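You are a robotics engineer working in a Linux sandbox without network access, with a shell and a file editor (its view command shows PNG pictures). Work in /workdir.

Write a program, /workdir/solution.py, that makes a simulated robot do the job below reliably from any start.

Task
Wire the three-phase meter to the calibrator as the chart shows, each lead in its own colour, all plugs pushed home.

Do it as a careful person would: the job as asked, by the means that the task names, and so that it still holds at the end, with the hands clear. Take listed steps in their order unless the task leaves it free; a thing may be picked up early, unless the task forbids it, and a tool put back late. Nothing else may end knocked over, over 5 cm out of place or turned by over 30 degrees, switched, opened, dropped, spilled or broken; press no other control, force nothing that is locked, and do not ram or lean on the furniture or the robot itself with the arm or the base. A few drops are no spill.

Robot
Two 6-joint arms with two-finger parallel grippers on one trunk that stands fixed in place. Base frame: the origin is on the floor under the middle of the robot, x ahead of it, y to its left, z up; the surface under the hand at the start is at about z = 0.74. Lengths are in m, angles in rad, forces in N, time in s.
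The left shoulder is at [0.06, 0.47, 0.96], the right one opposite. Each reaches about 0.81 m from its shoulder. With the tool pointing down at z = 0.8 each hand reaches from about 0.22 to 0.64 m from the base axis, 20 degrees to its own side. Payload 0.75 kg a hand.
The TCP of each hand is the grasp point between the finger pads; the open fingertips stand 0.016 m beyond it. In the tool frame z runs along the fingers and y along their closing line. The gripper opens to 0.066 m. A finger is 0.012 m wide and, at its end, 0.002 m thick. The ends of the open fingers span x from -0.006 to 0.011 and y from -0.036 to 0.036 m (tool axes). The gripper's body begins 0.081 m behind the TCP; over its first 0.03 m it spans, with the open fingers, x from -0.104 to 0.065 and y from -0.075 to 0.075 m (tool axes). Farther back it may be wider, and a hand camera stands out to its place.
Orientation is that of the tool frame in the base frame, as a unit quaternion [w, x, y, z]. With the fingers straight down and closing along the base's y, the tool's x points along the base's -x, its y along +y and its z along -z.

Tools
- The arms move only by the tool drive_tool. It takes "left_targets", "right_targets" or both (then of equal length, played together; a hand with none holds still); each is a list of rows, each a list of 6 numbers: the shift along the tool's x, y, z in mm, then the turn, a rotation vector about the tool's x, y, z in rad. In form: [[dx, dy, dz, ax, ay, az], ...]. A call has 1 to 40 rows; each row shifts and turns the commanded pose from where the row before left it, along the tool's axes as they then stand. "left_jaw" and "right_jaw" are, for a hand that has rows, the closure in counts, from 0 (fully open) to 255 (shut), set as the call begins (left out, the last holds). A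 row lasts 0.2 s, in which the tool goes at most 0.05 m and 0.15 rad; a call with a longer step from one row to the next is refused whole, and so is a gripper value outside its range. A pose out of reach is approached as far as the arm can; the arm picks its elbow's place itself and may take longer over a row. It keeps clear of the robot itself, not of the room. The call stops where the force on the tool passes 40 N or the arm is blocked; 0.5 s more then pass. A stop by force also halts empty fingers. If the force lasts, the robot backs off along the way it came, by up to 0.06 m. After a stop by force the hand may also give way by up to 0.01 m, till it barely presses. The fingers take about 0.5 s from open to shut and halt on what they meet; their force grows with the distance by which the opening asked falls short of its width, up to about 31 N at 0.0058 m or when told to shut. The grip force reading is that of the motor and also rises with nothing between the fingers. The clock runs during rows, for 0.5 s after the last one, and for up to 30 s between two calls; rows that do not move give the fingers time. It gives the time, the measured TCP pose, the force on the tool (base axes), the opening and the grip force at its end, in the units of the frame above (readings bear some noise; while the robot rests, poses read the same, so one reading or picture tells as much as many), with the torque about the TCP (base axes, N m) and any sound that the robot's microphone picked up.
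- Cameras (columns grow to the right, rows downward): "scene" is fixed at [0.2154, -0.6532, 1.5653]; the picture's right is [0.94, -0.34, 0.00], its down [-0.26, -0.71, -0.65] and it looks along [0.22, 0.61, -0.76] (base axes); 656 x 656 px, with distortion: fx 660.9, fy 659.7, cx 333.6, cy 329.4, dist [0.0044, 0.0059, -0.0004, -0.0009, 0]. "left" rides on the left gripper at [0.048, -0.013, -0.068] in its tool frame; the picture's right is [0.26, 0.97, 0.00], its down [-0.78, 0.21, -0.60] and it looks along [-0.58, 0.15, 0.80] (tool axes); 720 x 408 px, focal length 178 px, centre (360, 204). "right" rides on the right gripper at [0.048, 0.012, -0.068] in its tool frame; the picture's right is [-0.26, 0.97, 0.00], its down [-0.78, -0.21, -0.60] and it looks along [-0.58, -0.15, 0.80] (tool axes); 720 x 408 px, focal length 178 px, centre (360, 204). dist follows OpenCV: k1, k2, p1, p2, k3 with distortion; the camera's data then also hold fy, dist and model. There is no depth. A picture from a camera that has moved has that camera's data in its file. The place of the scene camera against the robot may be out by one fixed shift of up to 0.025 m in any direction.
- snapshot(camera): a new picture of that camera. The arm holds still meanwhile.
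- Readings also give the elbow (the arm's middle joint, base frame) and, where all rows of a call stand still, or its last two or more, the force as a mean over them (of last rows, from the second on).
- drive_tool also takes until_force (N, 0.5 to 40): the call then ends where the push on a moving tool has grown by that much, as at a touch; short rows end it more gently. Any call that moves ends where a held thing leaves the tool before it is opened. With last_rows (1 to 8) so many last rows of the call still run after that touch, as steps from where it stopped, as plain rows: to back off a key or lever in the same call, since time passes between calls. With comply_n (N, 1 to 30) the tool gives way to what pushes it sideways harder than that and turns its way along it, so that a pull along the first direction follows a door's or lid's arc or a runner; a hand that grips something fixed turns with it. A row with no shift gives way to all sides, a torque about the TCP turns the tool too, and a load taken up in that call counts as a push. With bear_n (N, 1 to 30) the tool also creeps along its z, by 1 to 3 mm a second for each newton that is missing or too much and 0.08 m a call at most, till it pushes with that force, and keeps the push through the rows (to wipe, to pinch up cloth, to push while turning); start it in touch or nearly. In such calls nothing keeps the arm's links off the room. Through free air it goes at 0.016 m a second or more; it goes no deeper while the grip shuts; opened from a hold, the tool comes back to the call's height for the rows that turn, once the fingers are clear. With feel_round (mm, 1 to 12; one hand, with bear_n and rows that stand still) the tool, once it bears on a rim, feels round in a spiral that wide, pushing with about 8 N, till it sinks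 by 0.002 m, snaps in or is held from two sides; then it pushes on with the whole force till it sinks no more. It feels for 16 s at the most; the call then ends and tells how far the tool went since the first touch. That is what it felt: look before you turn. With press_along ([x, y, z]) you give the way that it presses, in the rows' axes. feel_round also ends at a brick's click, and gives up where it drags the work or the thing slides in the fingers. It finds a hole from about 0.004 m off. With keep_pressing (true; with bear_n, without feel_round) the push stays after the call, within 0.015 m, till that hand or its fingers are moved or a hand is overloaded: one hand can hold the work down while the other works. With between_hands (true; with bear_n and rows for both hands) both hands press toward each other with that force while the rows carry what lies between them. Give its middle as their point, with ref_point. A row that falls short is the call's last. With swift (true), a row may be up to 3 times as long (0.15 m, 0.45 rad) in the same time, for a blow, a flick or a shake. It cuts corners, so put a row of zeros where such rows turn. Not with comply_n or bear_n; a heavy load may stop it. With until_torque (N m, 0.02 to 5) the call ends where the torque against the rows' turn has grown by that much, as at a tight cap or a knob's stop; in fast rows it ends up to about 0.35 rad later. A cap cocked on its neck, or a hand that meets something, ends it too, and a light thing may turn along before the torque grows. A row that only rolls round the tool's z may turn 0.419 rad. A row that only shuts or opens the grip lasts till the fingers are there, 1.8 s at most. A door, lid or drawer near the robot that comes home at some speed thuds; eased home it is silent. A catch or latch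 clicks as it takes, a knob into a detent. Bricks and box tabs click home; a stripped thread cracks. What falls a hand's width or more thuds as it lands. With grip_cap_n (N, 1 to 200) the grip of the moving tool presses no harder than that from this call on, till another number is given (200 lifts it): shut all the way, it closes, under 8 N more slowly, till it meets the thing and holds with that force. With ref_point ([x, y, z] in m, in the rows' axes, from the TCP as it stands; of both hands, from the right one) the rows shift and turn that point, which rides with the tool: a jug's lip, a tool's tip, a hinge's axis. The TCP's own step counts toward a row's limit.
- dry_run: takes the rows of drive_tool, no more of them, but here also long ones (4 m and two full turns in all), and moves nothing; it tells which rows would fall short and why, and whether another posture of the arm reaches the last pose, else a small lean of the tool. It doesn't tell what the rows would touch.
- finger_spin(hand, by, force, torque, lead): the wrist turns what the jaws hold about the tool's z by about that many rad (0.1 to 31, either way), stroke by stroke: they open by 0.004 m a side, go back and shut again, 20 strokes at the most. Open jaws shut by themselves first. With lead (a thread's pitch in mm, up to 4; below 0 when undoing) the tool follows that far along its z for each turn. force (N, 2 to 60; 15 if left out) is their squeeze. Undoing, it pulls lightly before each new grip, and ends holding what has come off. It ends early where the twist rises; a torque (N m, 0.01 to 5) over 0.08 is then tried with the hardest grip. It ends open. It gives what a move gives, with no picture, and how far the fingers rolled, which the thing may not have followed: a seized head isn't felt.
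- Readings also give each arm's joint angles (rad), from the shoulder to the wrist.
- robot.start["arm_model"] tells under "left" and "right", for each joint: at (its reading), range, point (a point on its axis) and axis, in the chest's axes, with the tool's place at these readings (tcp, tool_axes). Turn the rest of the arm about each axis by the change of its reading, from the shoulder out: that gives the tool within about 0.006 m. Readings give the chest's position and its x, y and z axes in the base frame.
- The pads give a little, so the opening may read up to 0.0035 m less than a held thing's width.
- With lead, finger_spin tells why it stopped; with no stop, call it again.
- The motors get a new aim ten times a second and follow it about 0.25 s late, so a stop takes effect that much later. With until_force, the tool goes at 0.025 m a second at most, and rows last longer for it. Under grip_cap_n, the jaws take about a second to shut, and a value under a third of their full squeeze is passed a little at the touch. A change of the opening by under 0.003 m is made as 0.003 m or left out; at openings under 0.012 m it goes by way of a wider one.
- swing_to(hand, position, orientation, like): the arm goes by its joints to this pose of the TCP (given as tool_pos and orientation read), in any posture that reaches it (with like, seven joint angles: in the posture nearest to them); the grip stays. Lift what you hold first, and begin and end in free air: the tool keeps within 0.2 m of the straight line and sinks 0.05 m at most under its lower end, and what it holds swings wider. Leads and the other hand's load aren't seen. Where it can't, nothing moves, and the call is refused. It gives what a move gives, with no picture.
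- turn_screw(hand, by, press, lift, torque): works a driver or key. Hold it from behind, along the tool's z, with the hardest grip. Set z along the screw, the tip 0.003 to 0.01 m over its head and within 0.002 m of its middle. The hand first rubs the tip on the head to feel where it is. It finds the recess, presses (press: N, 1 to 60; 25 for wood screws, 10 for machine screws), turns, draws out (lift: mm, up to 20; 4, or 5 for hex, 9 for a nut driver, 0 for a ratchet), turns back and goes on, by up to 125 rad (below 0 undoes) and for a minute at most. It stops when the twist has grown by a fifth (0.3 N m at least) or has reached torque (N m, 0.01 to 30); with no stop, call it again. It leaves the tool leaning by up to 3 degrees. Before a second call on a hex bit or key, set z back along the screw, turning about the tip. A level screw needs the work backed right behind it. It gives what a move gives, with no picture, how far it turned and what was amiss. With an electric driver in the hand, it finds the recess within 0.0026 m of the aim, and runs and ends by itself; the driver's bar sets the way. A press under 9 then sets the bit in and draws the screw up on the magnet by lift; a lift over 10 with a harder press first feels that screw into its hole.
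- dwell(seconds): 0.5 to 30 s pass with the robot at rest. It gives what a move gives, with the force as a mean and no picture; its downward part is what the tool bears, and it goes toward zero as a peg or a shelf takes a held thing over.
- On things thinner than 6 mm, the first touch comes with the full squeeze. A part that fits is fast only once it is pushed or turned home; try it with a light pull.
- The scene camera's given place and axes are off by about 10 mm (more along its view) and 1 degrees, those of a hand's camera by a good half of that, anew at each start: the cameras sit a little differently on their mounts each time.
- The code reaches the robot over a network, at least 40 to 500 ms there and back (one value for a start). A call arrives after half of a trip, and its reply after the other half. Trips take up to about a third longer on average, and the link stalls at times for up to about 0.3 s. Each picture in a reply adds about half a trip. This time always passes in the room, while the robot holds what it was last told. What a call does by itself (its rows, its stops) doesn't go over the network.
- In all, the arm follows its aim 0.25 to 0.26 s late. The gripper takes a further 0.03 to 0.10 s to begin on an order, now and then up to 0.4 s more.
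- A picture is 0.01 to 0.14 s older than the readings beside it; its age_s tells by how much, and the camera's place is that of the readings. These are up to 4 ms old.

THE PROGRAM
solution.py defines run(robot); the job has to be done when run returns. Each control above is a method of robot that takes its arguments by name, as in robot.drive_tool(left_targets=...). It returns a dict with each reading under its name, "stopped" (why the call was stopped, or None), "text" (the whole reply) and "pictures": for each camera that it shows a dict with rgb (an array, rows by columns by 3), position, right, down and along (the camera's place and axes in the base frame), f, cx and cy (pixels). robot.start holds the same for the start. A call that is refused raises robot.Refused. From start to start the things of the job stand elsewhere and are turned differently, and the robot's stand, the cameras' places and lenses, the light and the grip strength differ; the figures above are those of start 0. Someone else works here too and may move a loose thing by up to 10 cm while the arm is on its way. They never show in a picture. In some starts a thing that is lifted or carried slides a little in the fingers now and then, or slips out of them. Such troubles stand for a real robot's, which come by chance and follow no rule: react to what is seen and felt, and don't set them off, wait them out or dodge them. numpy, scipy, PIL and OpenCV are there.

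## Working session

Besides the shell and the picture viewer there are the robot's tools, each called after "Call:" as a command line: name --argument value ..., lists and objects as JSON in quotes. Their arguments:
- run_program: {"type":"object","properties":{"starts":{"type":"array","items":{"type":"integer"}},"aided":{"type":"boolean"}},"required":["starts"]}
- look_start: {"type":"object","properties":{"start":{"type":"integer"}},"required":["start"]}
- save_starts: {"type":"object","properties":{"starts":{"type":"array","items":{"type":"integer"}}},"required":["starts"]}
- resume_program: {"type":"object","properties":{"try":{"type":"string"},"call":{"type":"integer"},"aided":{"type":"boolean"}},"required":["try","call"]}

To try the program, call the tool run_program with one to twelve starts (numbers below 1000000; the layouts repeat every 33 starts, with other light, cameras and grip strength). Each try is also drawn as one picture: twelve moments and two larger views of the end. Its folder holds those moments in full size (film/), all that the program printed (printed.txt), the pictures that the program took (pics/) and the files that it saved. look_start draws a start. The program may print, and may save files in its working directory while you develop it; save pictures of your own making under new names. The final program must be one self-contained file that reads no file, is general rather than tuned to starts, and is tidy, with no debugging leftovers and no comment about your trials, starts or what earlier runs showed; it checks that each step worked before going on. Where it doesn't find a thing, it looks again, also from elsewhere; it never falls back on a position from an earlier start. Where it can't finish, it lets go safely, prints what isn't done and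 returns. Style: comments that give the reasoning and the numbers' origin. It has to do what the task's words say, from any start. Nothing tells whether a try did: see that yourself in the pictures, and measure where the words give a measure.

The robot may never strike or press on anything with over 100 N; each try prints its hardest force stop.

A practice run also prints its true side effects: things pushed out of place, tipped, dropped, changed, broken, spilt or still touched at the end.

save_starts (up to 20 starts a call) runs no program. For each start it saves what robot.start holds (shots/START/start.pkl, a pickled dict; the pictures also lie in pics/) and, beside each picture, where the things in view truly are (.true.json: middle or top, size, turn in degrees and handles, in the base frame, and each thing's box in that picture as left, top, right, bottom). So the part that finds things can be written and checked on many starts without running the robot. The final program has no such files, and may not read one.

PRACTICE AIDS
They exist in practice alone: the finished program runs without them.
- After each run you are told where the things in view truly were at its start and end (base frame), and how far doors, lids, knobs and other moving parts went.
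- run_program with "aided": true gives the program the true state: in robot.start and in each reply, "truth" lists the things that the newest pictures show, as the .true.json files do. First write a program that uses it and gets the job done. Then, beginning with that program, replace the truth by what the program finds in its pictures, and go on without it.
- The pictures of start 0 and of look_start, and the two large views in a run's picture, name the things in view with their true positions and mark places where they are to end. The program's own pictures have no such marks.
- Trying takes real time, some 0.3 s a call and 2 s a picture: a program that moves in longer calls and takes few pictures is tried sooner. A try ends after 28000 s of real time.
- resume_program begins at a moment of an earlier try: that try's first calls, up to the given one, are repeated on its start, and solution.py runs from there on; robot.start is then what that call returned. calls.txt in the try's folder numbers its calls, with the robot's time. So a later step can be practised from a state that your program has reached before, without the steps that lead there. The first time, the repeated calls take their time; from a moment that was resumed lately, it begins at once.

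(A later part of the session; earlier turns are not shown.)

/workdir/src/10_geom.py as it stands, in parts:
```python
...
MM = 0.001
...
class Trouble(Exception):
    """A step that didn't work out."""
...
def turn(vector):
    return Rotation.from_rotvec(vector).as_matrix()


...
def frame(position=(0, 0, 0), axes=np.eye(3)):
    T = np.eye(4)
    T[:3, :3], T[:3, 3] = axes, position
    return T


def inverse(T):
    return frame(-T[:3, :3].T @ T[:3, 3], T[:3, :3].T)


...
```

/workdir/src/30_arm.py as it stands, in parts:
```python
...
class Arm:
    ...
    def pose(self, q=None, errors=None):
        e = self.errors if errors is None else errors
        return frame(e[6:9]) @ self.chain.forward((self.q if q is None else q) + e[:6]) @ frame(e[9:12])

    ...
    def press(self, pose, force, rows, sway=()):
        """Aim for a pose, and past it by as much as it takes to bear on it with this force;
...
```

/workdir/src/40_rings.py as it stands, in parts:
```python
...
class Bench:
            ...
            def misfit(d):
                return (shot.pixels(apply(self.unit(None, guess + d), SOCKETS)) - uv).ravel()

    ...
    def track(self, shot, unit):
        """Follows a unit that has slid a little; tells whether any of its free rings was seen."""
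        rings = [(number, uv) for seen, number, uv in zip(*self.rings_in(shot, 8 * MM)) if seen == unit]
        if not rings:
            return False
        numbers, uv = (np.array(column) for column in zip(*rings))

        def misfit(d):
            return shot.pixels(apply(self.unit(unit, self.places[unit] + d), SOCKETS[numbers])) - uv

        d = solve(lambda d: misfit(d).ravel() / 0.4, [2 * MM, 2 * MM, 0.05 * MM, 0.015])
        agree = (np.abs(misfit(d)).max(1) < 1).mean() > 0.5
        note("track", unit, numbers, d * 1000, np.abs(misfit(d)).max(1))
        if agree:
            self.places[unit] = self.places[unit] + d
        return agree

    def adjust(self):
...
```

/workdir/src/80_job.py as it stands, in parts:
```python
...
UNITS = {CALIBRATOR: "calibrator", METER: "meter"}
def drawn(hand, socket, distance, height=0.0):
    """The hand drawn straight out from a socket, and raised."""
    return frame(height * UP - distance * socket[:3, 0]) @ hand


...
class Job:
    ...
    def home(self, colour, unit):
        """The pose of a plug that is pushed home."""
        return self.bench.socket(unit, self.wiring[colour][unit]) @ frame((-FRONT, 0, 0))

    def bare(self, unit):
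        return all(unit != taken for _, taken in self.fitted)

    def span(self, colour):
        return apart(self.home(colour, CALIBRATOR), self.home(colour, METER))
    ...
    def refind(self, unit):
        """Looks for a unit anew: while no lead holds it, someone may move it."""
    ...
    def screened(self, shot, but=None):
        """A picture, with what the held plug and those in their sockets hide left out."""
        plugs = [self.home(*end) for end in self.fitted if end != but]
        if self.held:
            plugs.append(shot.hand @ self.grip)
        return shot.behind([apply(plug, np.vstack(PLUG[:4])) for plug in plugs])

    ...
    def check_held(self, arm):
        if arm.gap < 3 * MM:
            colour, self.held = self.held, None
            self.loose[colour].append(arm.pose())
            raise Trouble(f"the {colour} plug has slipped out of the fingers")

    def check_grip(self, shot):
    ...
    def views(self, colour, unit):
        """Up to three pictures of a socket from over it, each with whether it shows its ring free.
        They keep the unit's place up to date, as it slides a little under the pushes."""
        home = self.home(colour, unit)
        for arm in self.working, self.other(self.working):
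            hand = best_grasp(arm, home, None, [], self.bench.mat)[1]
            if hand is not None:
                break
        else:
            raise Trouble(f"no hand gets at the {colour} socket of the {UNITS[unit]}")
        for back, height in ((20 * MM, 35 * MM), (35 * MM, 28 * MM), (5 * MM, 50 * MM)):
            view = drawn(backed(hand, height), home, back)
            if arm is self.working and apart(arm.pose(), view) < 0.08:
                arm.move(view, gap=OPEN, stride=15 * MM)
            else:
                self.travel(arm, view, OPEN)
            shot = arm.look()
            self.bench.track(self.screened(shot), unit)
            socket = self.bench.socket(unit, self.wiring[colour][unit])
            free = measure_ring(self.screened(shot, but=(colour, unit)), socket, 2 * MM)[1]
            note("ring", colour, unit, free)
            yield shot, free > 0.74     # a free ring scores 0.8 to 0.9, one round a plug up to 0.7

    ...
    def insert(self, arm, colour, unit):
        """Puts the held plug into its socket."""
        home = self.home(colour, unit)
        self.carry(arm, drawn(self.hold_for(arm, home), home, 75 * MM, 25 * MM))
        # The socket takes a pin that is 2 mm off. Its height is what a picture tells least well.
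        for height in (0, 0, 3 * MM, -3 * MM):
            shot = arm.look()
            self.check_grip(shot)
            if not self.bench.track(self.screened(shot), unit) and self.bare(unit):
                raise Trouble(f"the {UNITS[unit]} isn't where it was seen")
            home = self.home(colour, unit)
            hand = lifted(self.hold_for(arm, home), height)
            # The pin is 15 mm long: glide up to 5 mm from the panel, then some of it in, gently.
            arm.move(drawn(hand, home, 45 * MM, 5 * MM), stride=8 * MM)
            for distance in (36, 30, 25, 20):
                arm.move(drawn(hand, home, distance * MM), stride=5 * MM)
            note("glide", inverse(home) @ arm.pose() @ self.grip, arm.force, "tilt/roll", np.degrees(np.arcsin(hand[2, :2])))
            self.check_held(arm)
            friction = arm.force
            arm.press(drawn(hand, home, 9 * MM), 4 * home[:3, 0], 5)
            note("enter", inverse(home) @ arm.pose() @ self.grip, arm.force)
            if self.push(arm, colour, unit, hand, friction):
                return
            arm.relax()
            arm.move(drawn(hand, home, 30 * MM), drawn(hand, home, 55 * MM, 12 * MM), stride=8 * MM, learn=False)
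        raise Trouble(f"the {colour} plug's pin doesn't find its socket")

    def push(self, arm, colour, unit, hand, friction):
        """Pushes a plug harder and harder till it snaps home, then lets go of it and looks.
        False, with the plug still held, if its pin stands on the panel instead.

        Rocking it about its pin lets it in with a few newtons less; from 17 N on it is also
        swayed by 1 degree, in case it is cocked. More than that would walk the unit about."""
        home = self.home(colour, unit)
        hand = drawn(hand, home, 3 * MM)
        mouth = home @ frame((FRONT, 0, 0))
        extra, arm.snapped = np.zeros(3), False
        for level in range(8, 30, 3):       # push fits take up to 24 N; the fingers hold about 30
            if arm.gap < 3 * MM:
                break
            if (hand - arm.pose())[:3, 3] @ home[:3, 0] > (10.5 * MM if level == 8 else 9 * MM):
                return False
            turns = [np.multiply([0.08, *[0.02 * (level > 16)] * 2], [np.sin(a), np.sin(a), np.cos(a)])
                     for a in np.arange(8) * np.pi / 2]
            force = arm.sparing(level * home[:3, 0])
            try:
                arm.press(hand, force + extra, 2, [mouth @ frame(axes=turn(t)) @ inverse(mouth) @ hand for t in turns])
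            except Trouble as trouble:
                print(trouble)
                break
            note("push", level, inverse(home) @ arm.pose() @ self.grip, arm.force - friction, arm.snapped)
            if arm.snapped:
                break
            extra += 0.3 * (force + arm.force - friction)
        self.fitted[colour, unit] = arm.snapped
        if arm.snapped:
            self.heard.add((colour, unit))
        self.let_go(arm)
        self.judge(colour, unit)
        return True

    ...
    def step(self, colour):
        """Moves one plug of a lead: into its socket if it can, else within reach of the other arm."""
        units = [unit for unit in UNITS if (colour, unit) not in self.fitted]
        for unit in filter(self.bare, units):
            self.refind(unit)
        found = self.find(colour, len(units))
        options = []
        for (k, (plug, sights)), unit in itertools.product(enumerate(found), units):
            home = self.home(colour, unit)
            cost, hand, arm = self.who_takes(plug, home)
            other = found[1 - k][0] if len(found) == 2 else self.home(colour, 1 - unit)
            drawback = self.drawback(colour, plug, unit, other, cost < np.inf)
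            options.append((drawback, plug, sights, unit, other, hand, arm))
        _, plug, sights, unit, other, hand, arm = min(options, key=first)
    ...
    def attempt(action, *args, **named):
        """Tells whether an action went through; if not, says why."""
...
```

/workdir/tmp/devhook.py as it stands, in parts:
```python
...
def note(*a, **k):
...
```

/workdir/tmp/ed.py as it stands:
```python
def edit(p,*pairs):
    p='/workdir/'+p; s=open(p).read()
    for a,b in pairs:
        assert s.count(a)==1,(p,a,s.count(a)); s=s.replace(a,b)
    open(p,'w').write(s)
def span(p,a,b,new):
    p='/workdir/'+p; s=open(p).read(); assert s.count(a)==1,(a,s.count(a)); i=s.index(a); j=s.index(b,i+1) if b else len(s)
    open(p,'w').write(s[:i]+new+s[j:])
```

```bash
cd /workdir/tmp; grep -h " push " ../runs/02[789]*/note.txt ../runs/030*/note.txt | grep False | awk '{gsub("<","",$5); l=$4; if(!(l in mx)||$5>mx[l])mx[l]=$5; if(!(l in mn)||$5<mn[l])mn[l]=$5; n[l]++} END{for(l in n) print l,n[l],mn[l],mx[l]}' | sort -n;  grep -h " push " ../runs/02[789]*/note.txt ../runs/030*/note.txt | grep True | awk '{print $4}' | sort -n | uniq -c; grep -h " enter " ../runs/02[789]*/note.txt | awk '{gsub("<","",$4); print int($4-0.5)}' | sort -n | uniq -c | tr '\n' ';'
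```

```text
8 271 -0.1 0.7
11 197 -0.3 0.9
14 52 -0.7 1.3
17 9 -0.7 1.8
20 2 -2.8 2.8
23 1 4.1 4.1
26 1 5.9 5.9
29 1 8.4 8.4
     18 8
     74 11
    145 14
     43 17
      7 20
      1 23
      2 -20;      2 -19;      2 -17;      2 -16;      5 -15;      4 -14;      5 -13;     24 -12;     76 -11;     53 -10;     28 -9;     41 -8;     11 -7;      1 -6;
```

```bash
cd /workdir/tmp; grep -h " push " ../runs/02[789]*/note.txt ../runs/030*/note.txt | grep False | awk '{gsub("<","",$5); v=$5+0; l=$4; if(!(l in mx)||v>mx[l])mx[l]=v; if(!(l in mn)||v<mn[l])mn[l]=v; n[l]++} END{for(l in n) print l,n[l],mn[l],mx[l]}' | sort -n; grep -h " push " ../runs/029_start108/note.txt | tail -8 | cut -c1-120
```

```text
8 271 -10.8 0.7
11 197 -10 0.9
14 52 -8.3 1.3
17 9 -5.7 1.8
20 2 -2.8 2.8
23 1 4.1 4.1
26 1 5.9 5.9
29 1 8.4 8.4
590 1178s push 8 <0.7 -0.1 0.1 | -0.5 -0.4 -0.0> [-6.41 -1.92 -3.19] False
591 1182s push 11 <0.9 -0.1 0.1 | -0.7 -0.4 0.1> [-9.51 -1.61 -2.64] False
592 1185s push 14 <1.3 0.1 0.1 | -0.8 -0.5 0.2> [-13.67  -0.8   -0.52] False
593 1189s push 17 <1.8 0.2 0.2 | -1.0 -0.5 0.2> [-14.71  -1.96  -2.26] False
594 1192s push 20 <2.8 0.5 -0.0 | -1.0 -0.7 0.2> [-17.6   -2.07  -3.24] False
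595 1196s push 23 <4.1 0.6 -0.3 | -1.1 -0.7 0.1> [-19.64  -3.03  -3.84] False
596 1199s push 26 <5.9 0.4 -0.8 | -1.4 -0.8 0.1> [-21.11  -1.23  -4.21] False
597 1202s push 29 <8.4 0.6 -1.0 | -1.5 -1.2 0.0> [-21.83  -1.12  -5.53] False
```

```bash
cd /workdir/tmp; python - <<'E'
from ed import *
edit('src/80_job.py',('''            if not self.bench.track(self.screened(shot), unit) and self.bare(unit):
                raise Trouble(f"the {UNITS[unit]} isn't where it was seen")
''','''            self.bench.track(self.screened(shot), unit)
'''),('''    def bare(self, unit):
        return all(unit != taken for _, taken in self.fitted)

''',''),('''        for unit in filter(self.bare, units):
            self.refind(unit)
''','''        for unit in set(units) - {unit for _, unit in self.fitted}:
            self.refind(unit)
'''),
('''        False, with the plug still held, if its pin stands on the panel instead.
''','''        False, with the plug still held, if its pin stands on the panel or meets nothing.
'''),
('''        hand = drawn(hand, home, 3 * MM)
        mouth''','''        aim = drawn(hand, home, 3 * MM)     # where the snap comes
        mouth'''),
('''            if arm.gap < 3 * MM:
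                break
            if (hand - arm.pose())[:3, 3] @ home[:3, 0] > (10.5 * MM if level == 8 else 9 * MM):
                return False
''','''            short = (hand - arm.pose())[:3, 3] @ home[:3, 0]
            if short > (13.5 * MM if level == 8 else 12 * MM) or short < -4 * MM and level < 17:
                return False
            if short < -4 * MM:             # the plug slides in the fingers, or the unit on the mat
                break
'''),
('''            try:
                arm.press(hand, force + extra, 2, [mouth @ frame(axes=turn(t)) @ inverse(mouth) @ hand for t in turns])
            except Trouble as trouble:
                print(trouble)
                break
            note("push", level, inverse(home) @ arm.pose() @ self.grip, arm.force - friction, arm.snapped)
            if arm.snapped:
                break
''','''            sway = [mouth @ frame(axes=turn(t)) @ inverse(mouth) @ aim for t in turns]
            steady = self.attempt(arm.press, aim, force + extra, 2, sway)
            note("push", level, inverse(home) @ arm.pose() @ self.grip, arm.force - friction, arm.snapped)
            if arm.snapped or not steady or arm.gap < 3 * MM:
                break
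'''))
edit('src/40_rings.py',('''Follows a unit that has slid a little; tells whether any of its free rings was seen."""''','''Follows a unit that has slid a little, by its free rings."""'''),
('''        if not rings:
            return False
''','''        if not rings:
            return
'''),('''        agree = (np.abs(misfit(d)).max(1) < 1).mean() > 0.5
''',''),("if agree:","if (np.abs(misfit(d)).max(1) < 1).mean() > 0.5:"),('''        return agree
''',''))
E
cd ..; sed -n '/    def insert/,/    def reseat/p' src/80_job.py
```

```text
    def insert(self, arm, colour, unit):
        """Puts the held plug into its socket."""
        home = self.home(colour, unit)
        self.carry(arm, drawn(self.hold_for(arm, home), home, 75 * MM, 25 * MM))
        # The socket takes a pin that is 2 mm off. Its height is what a picture tells least well.
        for height in (0, 0, 3 * MM, -3 * MM):
            shot = arm.look()
            self.check_grip(shot)
            self.bench.track(self.screened(shot), unit)
            home = self.home(colour, unit)
            hand = lifted(self.hold_for(arm, home), height)
            # The pin is 15 mm long: glide up to 5 mm from the panel, then some of it in, gently.
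            arm.move(drawn(hand, home, 45 * MM, 5 * MM), stride=8 * MM)
            for distance in (36, 30, 25, 20):
                arm.move(drawn(hand, home, distance * MM), stride=5 * MM)
            note("glide", inverse(home) @ arm.pose() @ self.grip, arm.force, "tilt/roll", np.degrees(np.arcsin(hand[2, :2])))
            self.check_held(arm)
            friction = arm.force
            arm.press(drawn(hand, home, 9 * MM), 4 * home[:3, 0], 5)
            note("enter", inverse(home) @ arm.pose() @ self.grip, arm.force)
            if self.push(arm, colour, unit, hand, friction):
                return
            arm.relax()
            arm.move(drawn(hand, home, 30 * MM), drawn(hand, home, 55 * MM, 12 * MM), stride=8 * MM, learn=False)
        raise Trouble(f"the {colour} plug's pin doesn't find its socket")

    def push(self, arm, colour, unit, hand, friction):
        """Pushes a plug harder and harder till it snaps home, then lets go of it and looks.
        False, with the plug still held, if its pin stands on the panel or meets nothing.

        Rocking it about its pin lets it in with a few newtons less; from 17 N on it is also
        swayed by 1 degree, in case it is cocked. More than that would walk the unit about."""
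        home = self.home(colour, unit)
        aim = drawn(hand, home, 3 * MM)     # where the snap comes
        mouth = home @ frame((FRONT, 0, 0))
        extra, arm.snapped = np.zeros(3), False
        for level in range(8, 30, 3):       # push fits take up to 24 N; the fingers hold about 30
            short = (hand - arm.pose())[:3, 3] @ home[:3, 0]
            if short > (13.5 * MM if level == 8 else 12 * MM) or short < -4 * MM and level < 17:
                return False
            if short < -4 * MM:             # the plug slides in the fingers, or the unit on the mat
                break
            turns = [np.multiply([0.08, *[0.02 * (level > 16)] * 2], [np.sin(a), np.sin(a), np.cos(a)])
                     for a in np.arange(8) * np.pi / 2]
            force = arm.sparing(level * home[:3, 0])
            sway = [mouth @ frame(axes=turn(t)) @ inverse(mouth) @ aim for t in turns]
            steady = self.attempt(arm.press, aim, force + extra, 2, sway)
            note("push", level, inverse(home) @ arm.pose() @ self.grip, arm.force - friction, arm.snapped)
            if arm.snapped or not steady or arm.gap < 3 * MM:
                break
            extra += 0.3 * (force + arm.force - friction)
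        self.fitted[colour, unit] = arm.snapped
        if arm.snapped:
            self.heard.add((colour, unit))
        self.let_go(arm)
        self.judge(colour, unit)
        return True

    def reseat(self, colour, unit):
```

```bash
cd /workdir && cat build.sh final.sh && wc -l src/* && cat tmp/run1.py tmp/devhook.py
```

```text
#!/bin/sh
# usage: build.sh [extra dev file appended]
cd /workdir; cat src/*.py $@ > solution.py; python -m py_compile solution.py
#!/bin/sh
# builds the self-contained solution.py: the sources without the development notes
cd /workdir; cat src/*.py | grep -vE '^\s*(note|checkpoint)\(' > solution.py; python -m py_compile solution.py && grep -nE 'note\(|checkpoint|DEV|pickle|open\(' solution.py; wc -l solution.py
  118 src/10_geom.py
  165 src/20_shot.py
  199 src/30_arm.py
  202 src/40_rings.py
   59 src/50_chart.py
  192 src/60_plugs.py
   90 src/70_plan.py
  637 src/80_job.py
   10 src/90_run.py
 1672 total


def run(robot):
    job = dev_job(robot)
    try:
        job.work()
        job.overlook((0.42, 0.0, 0))
        job.finish()
    except Exception:
        note(traceback.format_exc())
        print(traceback.format_exc()[-200:])


# ---- development only
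import pickle, time, traceback, os
np.set_printoptions(precision=2, suppress=True, linewidth=250)
DEV = {"calls": 0, "t": 0.0, "shots": [], "log": None, "robot": None, "start": None, "troubles": 0, "most": 6}


class Enough(Exception):
    pass


def fmt(v):
    if isinstance(v, np.ndarray) and v.shape == (4, 4):
        r = np.degrees(turn_of(v[:3, :3]))
        return "<%.1f %.1f %.1f | %.1f %.1f %.1f>" % (*(v[:3, 3] * 1000), *r)
    if isinstance(v, float):
        return "%.4g" % v
    return str(v)


def note(*a, **k):
    if DEV["log"] is None:
        DEV["log"] = open("note.txt", "w")
    DEV["log"].write("%d %.0fs " % (DEV["calls"], DEV["t"]) + " ".join(fmt(v) for v in a) + "\n")
    DEV["log"].flush()
    for n, v in k.items():
        np.save("%s_%d.npy" % (n, DEV["calls"]), v.astype(np.float16))
    if a[0] == "TROUBLE":
        DEV["troubles"] += 1
        if DEV["troubles"] > DEV["most"]:
            raise Enough


class Spy:
    def __init__(self, robot):
        self.robot, self.start, self.Refused = robot, robot.start, robot.Refused

    def __getattr__(self, name):
        def call(**k):
            DEV["calls"] += 1
            r = getattr(self.robot, name)(**k)
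            DEV["t"] = r.get("time_s", DEV["t"])
            extra = [l for l in r["text"].split("\n") if l and not l.startswith(("left", "right", "chest", "time", "stops so", "head pan"))]
            if extra and (name != "snapshot" or "heard" in r["text"]):
                note("TEXT", extra)
            if r.get("truth") and name == "snapshot":
                DEV["truth"] = r["truth"]
            return r
        return call


def look(self):
    reply = self.robot.snapshot(camera=self.name)
    self.listen(reply)
    picture = reply["pictures"][self.name]
    shot = self.shot(picture)
    job = DEV.get("job")
    truth = DEV.pop("truth", None)
    pickle.dump(dict(hand=self.name, picture=dict(picture), q=self.q, gap=self.gap, errors=self.errors.copy(),
                     places=dict(job.bench.places), middle=job.bench.middle, fitted=dict(job.fitted), held=job.held, grip=job.grip, wiring=job.wiring, truth=truth),
                open("shot_%04d.pkl" % DEV["calls"], "wb"))
    if truth and job.held:
        P = shot.hand @ job.grip
        near = [t for t in truth if t["name"] == job.held + " plug"]
        if near:
            t = min(near, key=lambda t: np.linalg.norm(np.array(t["centre"]) - P[:3, 3]))
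            note("  truth held", (np.array(t["centre"]) - apply(P, [1.5 * MM, 0, 0])) * 1000, t.get("yaw"), t.get("tilt"),
                 "believed", np.degrees([heading(P) - np.pi / 2, np.arcsin(P[2, 0])]))
    return shot


Arm.look = look
KEEP = ("errors", "sag", "lead", "aim", "q_aim", "q", "read", "gap", "force")


def checkpoint(job):
    state = dict(arms=[{k: getattr(a, k) for k in KEEP} for a in job.arms], places=job.bench.places, middle=job.bench.middle,
                 job={k: v for k, v in job.__dict__.items() if k not in ("arms", "bench", "working")},
                 working=job.working and job.working.name, calls=DEV["calls"])
    pickle.dump(state, open("state_%04d.pkl" % DEV["calls"], "wb"))
    note("checkpoint")


def dev_job(robot, state=None):
    spy = Spy(robot)
    if state:
        spy.start = pickle.load(open(os.path.dirname(state) + "/start.pkl", "rb"))
        state = pickle.load(open(state, "rb"))
    DEV["start"] = {k: ({c: dict(p) for c, p in v.items()} if k == "pictures" else v) for k, v in spy.start.items()}
    pickle.dump(DEV["start"], open("start.pkl", "wb"))
    job = DEV["job"] = Job(spy)
    if state:
        for a, s in zip(job.arms, state["arms"]):
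            a.__dict__.update(s)
        job.bench.places, job.bench.middle = state["places"], state["middle"]
        job.__dict__.update(state["job"])
        job.working = {a.name: a for a in job.arms}.get(state["working"])
        DEV["calls"] = state["calls"]
    return job
```

```bash
cd /workdir && cat src/10_geom* src/20_shot* src/30_arm*
```

```text
import copy
import itertools

import cv2
import numpy as np
from scipy.optimize import least_squares, linear_sum_assignment
from scipy.spatial import ConvexHull
from scipy.spatial.transform import Rotation

MM = 0.001
HANDS = ("left", "right")
SIDE = {"left": 1, "right": -1}
UP = np.array([0.0, 0.0, 1.0])
OPEN = 66 * MM


class Trouble(Exception):
    """A step that didn't work out."""


# ------------------------------------------------------------------ geometry

def turn(vector):
    return Rotation.from_rotvec(vector).as_matrix()


def turn_of(matrix):
    return Rotation.from_matrix(matrix).as_rotvec()


def frame(position=(0, 0, 0), axes=np.eye(3)):
    T = np.eye(4)
    T[:3, :3], T[:3, 3] = axes, position
    return T


def inverse(T):
    return frame(-T[:3, :3].T @ T[:3, 3], T[:3, :3].T)


def nudge(T, d):
    """T shifted by d[:3] and turned by d[3:], both in its own axes."""
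    return T @ frame(d[:3], turn(d[3:]))


def between(A, B, share):
    """The pose that lies this share of the way from A to B."""
    return frame(A[:3, 3] + share * (B - A)[:3, 3], turn(share * turn_of(B[:3, :3] @ A[:3, :3].T)) @ A[:3, :3])


def apply(T, points):
    return np.asarray(points) @ T[:3, :3].T + T[:3, 3]


def box(*spans):
    """The corners of a box, or the points of a grid, from their x, y and z in mm."""
    return MM * np.array(list(itertools.product(*spans)), float)


def apart(A, B):
    return np.linalg.norm(A[:3, 3] - B[:3, 3])


def askew(A, B):
    return np.linalg.norm(turn_of(A[:3, :3].T @ B[:3, :3]))


def heading(T):
    return np.arctan2(T[1, 0], T[0, 0])


def first(entry):
    return entry[0]


def solve(misfit, spread, x=None, rounds=10, doubt=3.0):
    """Least squares for unknowns that are expected within about spread of zero.

    misfit is in units of its noise; beyond doubt a measurement loses its say (Cauchy weights)."""
    spread = np.asarray(spread, float)
    x = np.zeros(len(spread)) if x is None else np.array(x, float)
    for _ in range(rounds):
        r = misfit(x)
        J = np.array([(misfit(x + 1e-3 * d) - r) / 1e-3 for d in np.diag(spread)])
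        weighted = J / (1 + (r / doubt) ** 2)
        step = -np.linalg.solve(weighted @ J.T + np.eye(len(x)), weighted @ r + x / spread)
        x += step * spread
        if np.abs(step).max() < 0.01:
            break
    return x


# ---------------------------------------------------------------- the fingers
# Tool axes, y counted from the finger's face; fitted to the fingers' outlines in the hand cameras.

WEDGE = MM * np.array([[-1.8, 0.13, 15.6], [8.55, 0.13, 16.1], [-2, 1.5, 15.6], [6.9, 1.5, 16.1],
                       [-16.75, 4.2, -27], [20.5, 4.2, -27], [-13, 20.9, -27], [16.55, 20.9, -27]])
KNUCKLE = np.vstack([WEDGE[4:], MM * np.array(
    [[x, y, z] for x, z in ((24, -42), (29, -48), (29.5, -54), (25, -59), (21, -62), (-28, -62))
     for y in (3, 22.5)])])
CARRIAGE = box((-29, 21), (0, 24), (-58, -90))


def finger_solids(gap, parts=(WEDGE, KNUCKLE, CARRIAGE)):
    return [(part + [0, gap / 2, 0]) * [1, side, 1] for side in (1, -1) for part in parts]


def crosses(planes, origin, points):
    """Whether the line of sight from origin to each point passes through a convex solid."""
    along = (points - origin) @ planes[:, :3].T
    along = np.where(np.abs(along) < 1e-12, 1e-12, along)
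    t = -(planes[:, :3] @ origin + planes[:, 3]) / along
    enter = np.maximum(np.where(along < 0, t, 0).max(-1), 0)
    return enter < np.minimum(np.where(along > 0, t, 1).min(-1), 1)


def faces(solid):
    return np.unique(ConvexHull(solid).equations.round(7), axis=0)


# ------------------------------------------------------------------- pictures

def sample(image, uv):
    """Bilinear samples of an image at any array of pixel positions."""
    flat = np.clip(np.nan_to_num(uv.reshape(-1, 2)), -5000, 5000).astype(np.float32)
    padded = np.vstack([flat, np.zeros((512 - len(flat) % 512, 2), np.float32)])
    out = cv2.remap(image, padded.reshape(-1, 512, 2), None, cv2.INTER_LINEAR,
                    borderMode=cv2.BORDER_REPLICATE)
    return out.reshape((-1,) + image.shape[2:])[:len(flat)].reshape(uv.shape[:-1] + image.shape[2:])


def find_edges(image, uv, normal, reach):
    """Along each normal, how many pixels off the image rises most steeply, and by how much."""
    s = np.arange(-reach - 1.5, reach + 1.51, 0.5)
    line = uv[:, None] + s[None, :, None] * normal[:, None]
    across = (normal[:, ::-1] * [1, -1])[:, None]
    profile = sum(sample(image, line + k * across) for k in (-1, 0, 1)) / 3
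    rise, s = profile[:, 4:] - profile[:, :-4], s[2:-2]
    k = np.clip(np.argmax(rise * np.exp(-0.5 * (s / (1.2 * reach)) ** 2), 1), 1, len(s) - 2)
    a, b, c = (rise[np.arange(len(k)), k + d] for d in (-1, 0, 1))
    return s[k] + 0.5 * np.clip(0.5 * (a - c) / np.minimum(a - 2 * b + c, -1e-6), -1, 1), b


def roundness(image, valid, patterns):
    """For each pattern of concentric circles (radius, weight), how well the edges round each
    pixel follow it, up to 1. Edge directions go in as doubled angles, so that dark on light
    and light on dark count alike."""
    image = cv2.GaussianBlur(image, (0, 0), 0.7)
    gx, gy = (cv2.Sobel(image, cv2.CV_32F, *d) / 8 for d in ((1, 0), (0, 1)))
    weight = valid / ((gx * gx + gy * gy).sum(2) + 15)
    cos2, sin2 = (gx * gx - gy * gy).sum(2) * weight, 2 * (gx * gy).sum(2) * weight
    dy, dx = np.mgrid[-16:17, -16:17]
    r, phi = np.hypot(dx, dy), np.arctan2(dy, dx)
    scores = []
    for pattern in patterns:
        circles = [np.exp(-0.5 * ((r - radius) / 0.8) ** 2) * (r > 0) for radius, _ in pattern]
        kernel = sum(share * circle / circle.sum() for circle, (_, share) in zip(circles, pattern))
        scores.append(cv2.filter2D(cos2, -1, kernel * np.cos(2 * phi))
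                      + cv2.filter2D(sin2, -1, kernel * np.sin(2 * phi)))
    return np.array(scores)


def peak(score):
    """Row and column of the highest score, to a fraction of a cell."""
    i, j = np.unravel_index(np.argmax(score), score.shape)
    if not (0 < i < score.shape[0] - 1 and 0 < j < score.shape[1] - 1):
        return None
    return np.array([k + 0.5 * (a - c) / min(a - 2 * b + c, -1e-9)
                     for k, (a, b, c) in ((i, score[i - 1:i + 2, j]), (j, score[i, j - 1:j + 2]))])


class Shot:
    """A hand camera's picture, with the joint angles and the finger gap that it was taken at."""

    def __init__(self, picture, arm, joints):
        self.rgb = picture["rgb"].astype(np.float32)
        self.f = picture["f"]
        self.middle = np.array([picture["cx"], picture["cy"]]) - 0.5
        self.arm, self.joints, self.gap = arm, joints, arm.gap
        self.screens = [faces(solid) for solid in finger_solids(self.gap)]
        self.locate()

    def locate(self):
        self.hand, self.mount = self.arm.pose(self.joints), self.arm.mount()

    @property
    def camera(self):
        return self.hand @ self.mount

    def pixels(self, points, camera=None):
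        q = apply(inverse(self.camera if camera is None else camera), points)
        return self.middle + self.f * q[..., :2] / np.maximum(q[..., 2:], 1e-4)

    def rays(self, uv):
        d = (np.asarray(uv) - self.middle) / self.f
        return np.concatenate([d, np.ones(d.shape[:-1] + (1,))], -1) @ self.camera[:3, :3].T

    def inside(self, uv):
        return ((uv > 3) & (uv < np.array(self.rgb.shape[1::-1]) - 4)).all(-1)

    def behind(self, solids):
        """The same picture, with these convex solids known to hide things as the fingers do."""
        shot = copy.copy(self)
        shot.screens = self.screens + [faces(apply(inverse(self.hand), solid)) for solid in solids]
        return shot

    def visible(self, points, margin=0.0):
        """Points in the picture that no finger or other screen, grown by margin, hides."""
        local = apply(inverse(self.hand), points)
        seen = self.inside(self.pixels(points))
        for planes in self.screens:
            seen &= ~crosses(planes - [0, 0, 0, margin], self.mount[:3, 3], local)
        return seen

    def outline(self, solids, spacing):
        """Points on the outline of a union of convex solids, their outward normals in the
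        picture, and the solid and the two corners that each comes from."""
        hulls = []
        for solid in solids:
            uv = self.pixels(solid)
            order = cv2.convexHull(uv.astype(np.float32), returnPoints=False)[:, 0]
            edge = uv[np.roll(order, -1)] - uv[order]
            length = np.maximum(np.linalg.norm(edge, axis=1), 1e-9)
            normal = edge[:, ::-1] * [1, -1] / length[:, None]
            normal *= np.sign(((uv[order] - uv.mean(0)) * normal).sum(1))[:, None]
            hulls.append((order, uv[order], length, normal))
        found = []
        for k, (solid, (order, _, length, normal)) in enumerate(zip(solids, hulls)):
            run = np.r_[0, np.cumsum(length)]
            at = np.arange(spacing / 2, run[-1], spacing)
            e = np.searchsorted(run, at) - 1
            t = ((at - run[e]) / length[e])[:, None]
            i, j = order[e], np.roll(order, -1)[e]
            points = solid[i] * (1 - t) + solid[j] * t
            beside = self.pixels(points) + normal[e]
            free = np.ones(len(at), bool)
            for other, (_, corners, _, normals) in enumerate(hulls):
                if other != k:
                    free &= (beside @ normals.T - (corners * normals).sum(1)).max(1) > 0
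            found.append(np.c_[points, normal[e], np.full(len(at), k), i, j][free])
        found = np.vstack(found)
        return found[:, :3], found[:, 3:5], found[:, 5:].astype(int)


def find_fingers(arm, shots):
    """Sets the camera's place on the hand from the outline of the dark fingertips, and returns
    the misfit of that outline, in pixels, as a function of the camera's pose on the hand."""
    images = [np.log(shot.rgb.mean(2) + 30) for shot in shots]

    def tips(shot):
        shot.locate()
        solids = [apply(shot.hand, s) for s in finger_solids(shot.gap, [WEDGE])]
        points, normal, source = shot.outline(solids, 4)
        keep = (source[:, 1:].min(1) < 4) & shot.inside(shot.pixels(points))
        return apply(inverse(shot.hand), points[keep]), normal[keep]

    def misfit(mount):
        return np.concatenate([((shot.pixels(points, mount) - uv) * normal).sum(1)
                               for shot, points, normal, uv in seen])

    # The mount is off by about 6 mm: try shifts of up to three times that.
    shifts = box(*[range(-18, 19, 2)] * 3)
    contrast = np.zeros(len(shifts))
    arm.errors[12:] = 0
    for shot, image in zip(shots, images):
        points, normal = (a[::2] for a in tips(shot))
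        uv = shot.pixels(points - shifts[:, None], arm.nominal)
        soft = cv2.GaussianBlur(image, (0, 0), 2)
        contrast += (sample(soft, uv + 3 * normal) - sample(soft, uv - 3 * normal)).mean(1)
    arm.errors[12:15] = arm.nominal[:3, :3].T @ shifts[np.argmax(contrast)]
    for reach in (6, 4, 2, 2):
        seen = []
        for shot, image in zip(shots, images):
            points, normal = tips(shot)
            uv = shot.pixels(points, shot.mount)
            offset, rise = find_edges(image, uv, normal, reach)
            ok = rise > 0.15
            seen.append((shot, points[ok], normal[ok], (uv + offset[:, None] * normal)[ok]))
        arm.errors[12:] = solve(lambda d: misfit(nudge(arm.nominal, d)) / (reach / 2),
                                arm.SPREAD[12:], arm.errors[12:], doubt=0.5)
    if (np.abs(misfit(arm.mount())) < 0.7).sum() < 60:
        raise Trouble(f"the {arm.name} camera doesn't show the fingertips clearly")
    return misfit


# ------------------------------------------------------------- arm kinematics

MOVING = [0, 1, 3, 4, 5, 6]     # the readings list seven joints; the third is fixed


class Chain:
    """Kinematics of one arm from robot.start["arm_model"]."""

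    def __init__(self, model, chest):
        self.at = np.array(model["at"])[MOVING]
        self.limits = np.array(model["range"])[MOVING]
        self.points = apply(chest, np.array(model["point"])[MOVING])
        axes = np.array(model["axis"])[MOVING] @ chest[:3, :3].T
        self.axes = axes / np.linalg.norm(axes, axis=1)[:, None]
        self.skew = np.array([np.cross(np.eye(3), axis) for axis in self.axes])
        self.tool = chest @ frame(model["tcp"], turn(turn_of(np.array(model["tool_axes"]).T)))

    def forward(self, q, jacobian=False):
        a = (q - self.at)[:, None, None]
        turns = np.eye(3) + np.sin(a) * self.skew + (1 - np.cos(a)) * self.skew @ self.skew
        R, t, axes, points = np.eye(3), np.zeros(3), [], []
        for axis, point, Q in zip(self.axes, self.points, turns):
            axes.append(R @ axis)
            points.append(R @ point + t)
            R, t = R @ Q, t + R @ (point - Q @ point)
        T = frame(t, R) @ self.tool
        if not jacobian:
            return T
        return T, np.vstack([np.cross(axes, T[:3, 3] - points).T, np.transpose(axes)])

    def joints(self, target, q):
        """The joint angles nearest to q that give this pose, and whether they truly do."""
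        q = np.array(q, float)
        for _ in range(40):
            T, J = self.forward(q, True)
            error = np.r_[target[:3, 3] - T[:3, 3], turn_of(target[:3, :3] @ T[:3, :3].T)]
            if np.abs(error).max() < 1e-5:
                return q, bool(((q > self.limits[:, 0]) & (q < self.limits[:, 1])).all())
            step = np.linalg.solve(J.T @ J + 1e-5 * np.eye(6), J.T @ error)
            q += step / max(1, np.abs(step).max() / 0.3)
        return q, False


class Arm:
    """One arm with its camera. All poses are true ones, in the room, unless called read."""

    # Expected sizes of what the readings don't tell: the joints' zeros, the place of the arm's
    # foot, the place of the hand on its flange and the pose of the camera on the hand.
    SPREAD = np.r_[0.02, 0.01, 0.01, [0.04] * 3, [5 * MM] * 3, [MM] * 3, [6 * MM] * 3, [0.009] * 3]
    # How far each joint's aim must lead before friction lets it move (rad, measured, rounded down).
    PLAY = np.array([4.5, 12, 6, 2, 2, 4]) * 1e-3
    # N m per rad that each joint falls short of its aim (measured).
    STIFFNESS = np.array([77.0, 230, 230, 55, 90, 30])

    def __init__(self, robot, name):
        self.robot, self.name, self.side = robot, name, SIDE[name]
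        start = robot.start
        self.chain = Chain(start["arm_model"][name],
                           frame(start["chest position"], np.array(start["chest axes"]).T))
        self.errors = np.zeros(len(self.SPREAD))
        self.sag = np.zeros(6)          # where the joints rest, friction aside, against their aim
        self.lead = np.zeros(6)
        self.snapped = False            # whether a plug was heard to snap home,
        self.popped = False             # or to pop out again
        self.take(start)
        self.aim, self.q_aim, self.q_rest = self.read, self.q, self.q
        self.nominal = inverse(self.read) @ camera_frame(start["pictures"][name])

    def listen(self, reply):
        sounds = reply["text"].partition("heard")[2]
        self.snapped |= "snap" in sounds
        self.popped |= "pop" in sounds

    def take(self, reply):
        self.listen(reply)
        w, x, y, z = reply[self.name + "_orientation"]
        self.read = frame(reply[self.name + "_tool_pos"], Rotation.from_quat([x, y, z, w]).as_matrix())
        self.q = self.chain.joints(self.read, np.array(reply[self.name + "_joint angles"])[MOVING])[0]
        self.gap = reply[self.name + "_grip_width"]
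        self.force = np.array(reply.get(self.name + "_mean force", reply[self.name + "_wrist_force"]))

    def pose(self, q=None, errors=None):
        e = self.errors if errors is None else errors
        return frame(e[6:9]) @ self.chain.forward((self.q if q is None else q) + e[:6]) @ frame(e[9:12])

    def mount(self, errors=None):
        return nudge(self.nominal, (self.errors if errors is None else errors)[12:])

    def joints_for(self, pose, near=None):
        e = self.errors
        q, reached = self.chain.joints(frame(-e[6:9]) @ pose @ frame(-e[9:12]),
                                       (self.q if near is None else near) + e[:6])
        return q - e[:6], reached

    def ease(self, pose):
        """How freely the arm can move at a pose: 0.08 at best, 0 when stretched or out of reach."""
        q, reached = self.joints_for(pose, self.q_rest)
        if not reached or q[4] < 0:     # past the straight wrist it would have to flip over
            return 0.0
        J = self.chain.forward(q, True)[1] * np.repeat([1, 0.25], 3)[:, None]
        return np.linalg.svd(J, compute_uv=False)[-1]

    def look(self):
        reply = self.robot.snapshot(camera=self.name)
        self.listen(reply)
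        return self.shot(reply["pictures"][self.name])

    def shot(self, picture):
        q = self.chain.joints(camera_frame(picture) @ inverse(self.nominal), self.q)[0]
        return Shot(picture, self, q)

    def drive(self, aims, gap=None):
        """Lead the arm's aim through these joint angles, one row each, and set the fingers."""
        jaw = {} if gap is None else {self.name + "_jaw": int(round(255 * (1 - gap / OPEN)))}
        rows = []
        for q in aims:
            goal = self.chain.forward(q)
            # A row may go 0.05 m and 0.15 rad at most.
            parts = 1 + int(max(apart(self.aim, goal) / 0.045, askew(self.aim, goal) / 0.135))
            for self.q_aim in np.linspace(self.q_aim, q, parts + 1)[1:]:
                step = inverse(self.aim) @ self.chain.forward(self.q_aim)
                rows.append(np.r_[step[:3, 3] / MM, turn_of(step[:3, :3])].tolist())
                self.aim = self.chain.forward(self.q_aim)
        for k in range(0, len(rows), 40):
            reply = self.robot.drive_tool(**{self.name + "_targets": rows[k:k + 40]}, **jaw)
            self.take(reply)
            if reply["stopped"]:
                self.aim, self.q_aim = self.read, self.q     # a stop drops the rest of the aim
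                raise Trouble(f"the {self.name} arm was stopped: {reply['stopped']}")

    def move(self, *poses, gap=None, stride=30 * MM, learn=True):
        """Go in straight lines through these poses, at most stride a row, and end slowly, since
        a quick stop overshoots. Each joint's aim leads by its play in the way that it turns."""
        path = [self.q]
        for pose in straight([self.pose(), *poses], stride):
            q, reached = self.joints_for(pose, path[-1])
            if not reached or np.abs(q - path[-1]).max() > 0.6:
                raise Trouble(f"the {self.name} arm can't reach {pose[:3, 3].round(3)}")
            path.append(q)
        path = np.array(path)
        aims = []
        for before, q in zip(path, path[1:]):
            self.lead = np.clip(self.lead + (q - before) / 0.004, -1, 1)
            aims.append(q + self.lead * self.PLAY - self.sag)
        self.drive(aims, gap)
        if learn:
            self.sag += 0.45 * (self.q - path[-1])      # under half, as the aim jitters by a millimetre

    def set_fingers(self, gap):
        self.drive([self.q_aim] * 3, gap)

    def press(self, pose, force, rows, sway=()):
        """Aim for a pose, and past it by as much as it takes to bear on it with this force;
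        then, bearing on, sway through some poses near it."""
        q = self.joints_for(pose)[0]
        torque = self.chain.forward(q, True)[1][:3].T @ force
        past = self.lead * self.PLAY - self.sag + torque / self.STIFFNESS
        self.drive([*np.linspace(self.q_aim, q + past, rows + 1)[1:],
                    *(self.joints_for(other, q)[0] + past for other in sway), *[q + past] * 3])

    def sparing(self, force):
        """This level force, with as much across it as keeps the first joint within the 8.6 N m
        that it gives before the arm counts as blocked."""
        lever = self.chain.forward(self.q, True)[1][:3, 0]
        across = np.cross(UP, force)
        excess = lever @ force - np.clip(lever @ force, -8.6, 8.6)
        return force - across * excess / (lever @ across) if excess else force

    def relax(self):
        """Stop bearing on anything, where the hand is."""
        self.lead[:] = 0
        self.press(self.pose(), np.zeros(3), 4)


def camera_frame(picture):
    axes = np.array([picture["right"], picture["down"], picture["along"]]).T
    return frame(picture["position"], turn(turn_of(axes)))


def straight(poses, stride):
    """Poses a row apart along straight lines; a turn of 1 rad counts as 0.25 m. The rows
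    shrink toward the end by halves, down to 2.5 mm."""
    run = np.cumsum([0] + [max(apart(A, B), 0.25 * askew(A, B), 1e-6) for A, B in zip(poses, poses[1:])])
    left, row = [0.0], 2.5 * MM
    while left[-1] + row < run[-1]:
        left.append(left[-1] + row)
        row = min(2 * row, stride)
    for s in run[-1] - np.array(left[::-1]):
        k = min(np.searchsorted(run, s), len(poses) - 1) - 1
        yield between(poses[k], poses[k + 1], (s - run[k]) / (run[k + 1] - run[k]))


def hand_at(position, tilt=0.0, yaw=0.0, roll=0.0):
    """A hand pose: fingers down, tipped forward by tilt, rolled about the way ahead, then
    turned about the vertical (degrees)."""
    axes = Rotation.from_euler("ZXY", [yaw, roll, -tilt], degrees=True).as_matrix()
    return frame(position, axes @ np.diag([-1.0, 1.0, -1.0]))
```

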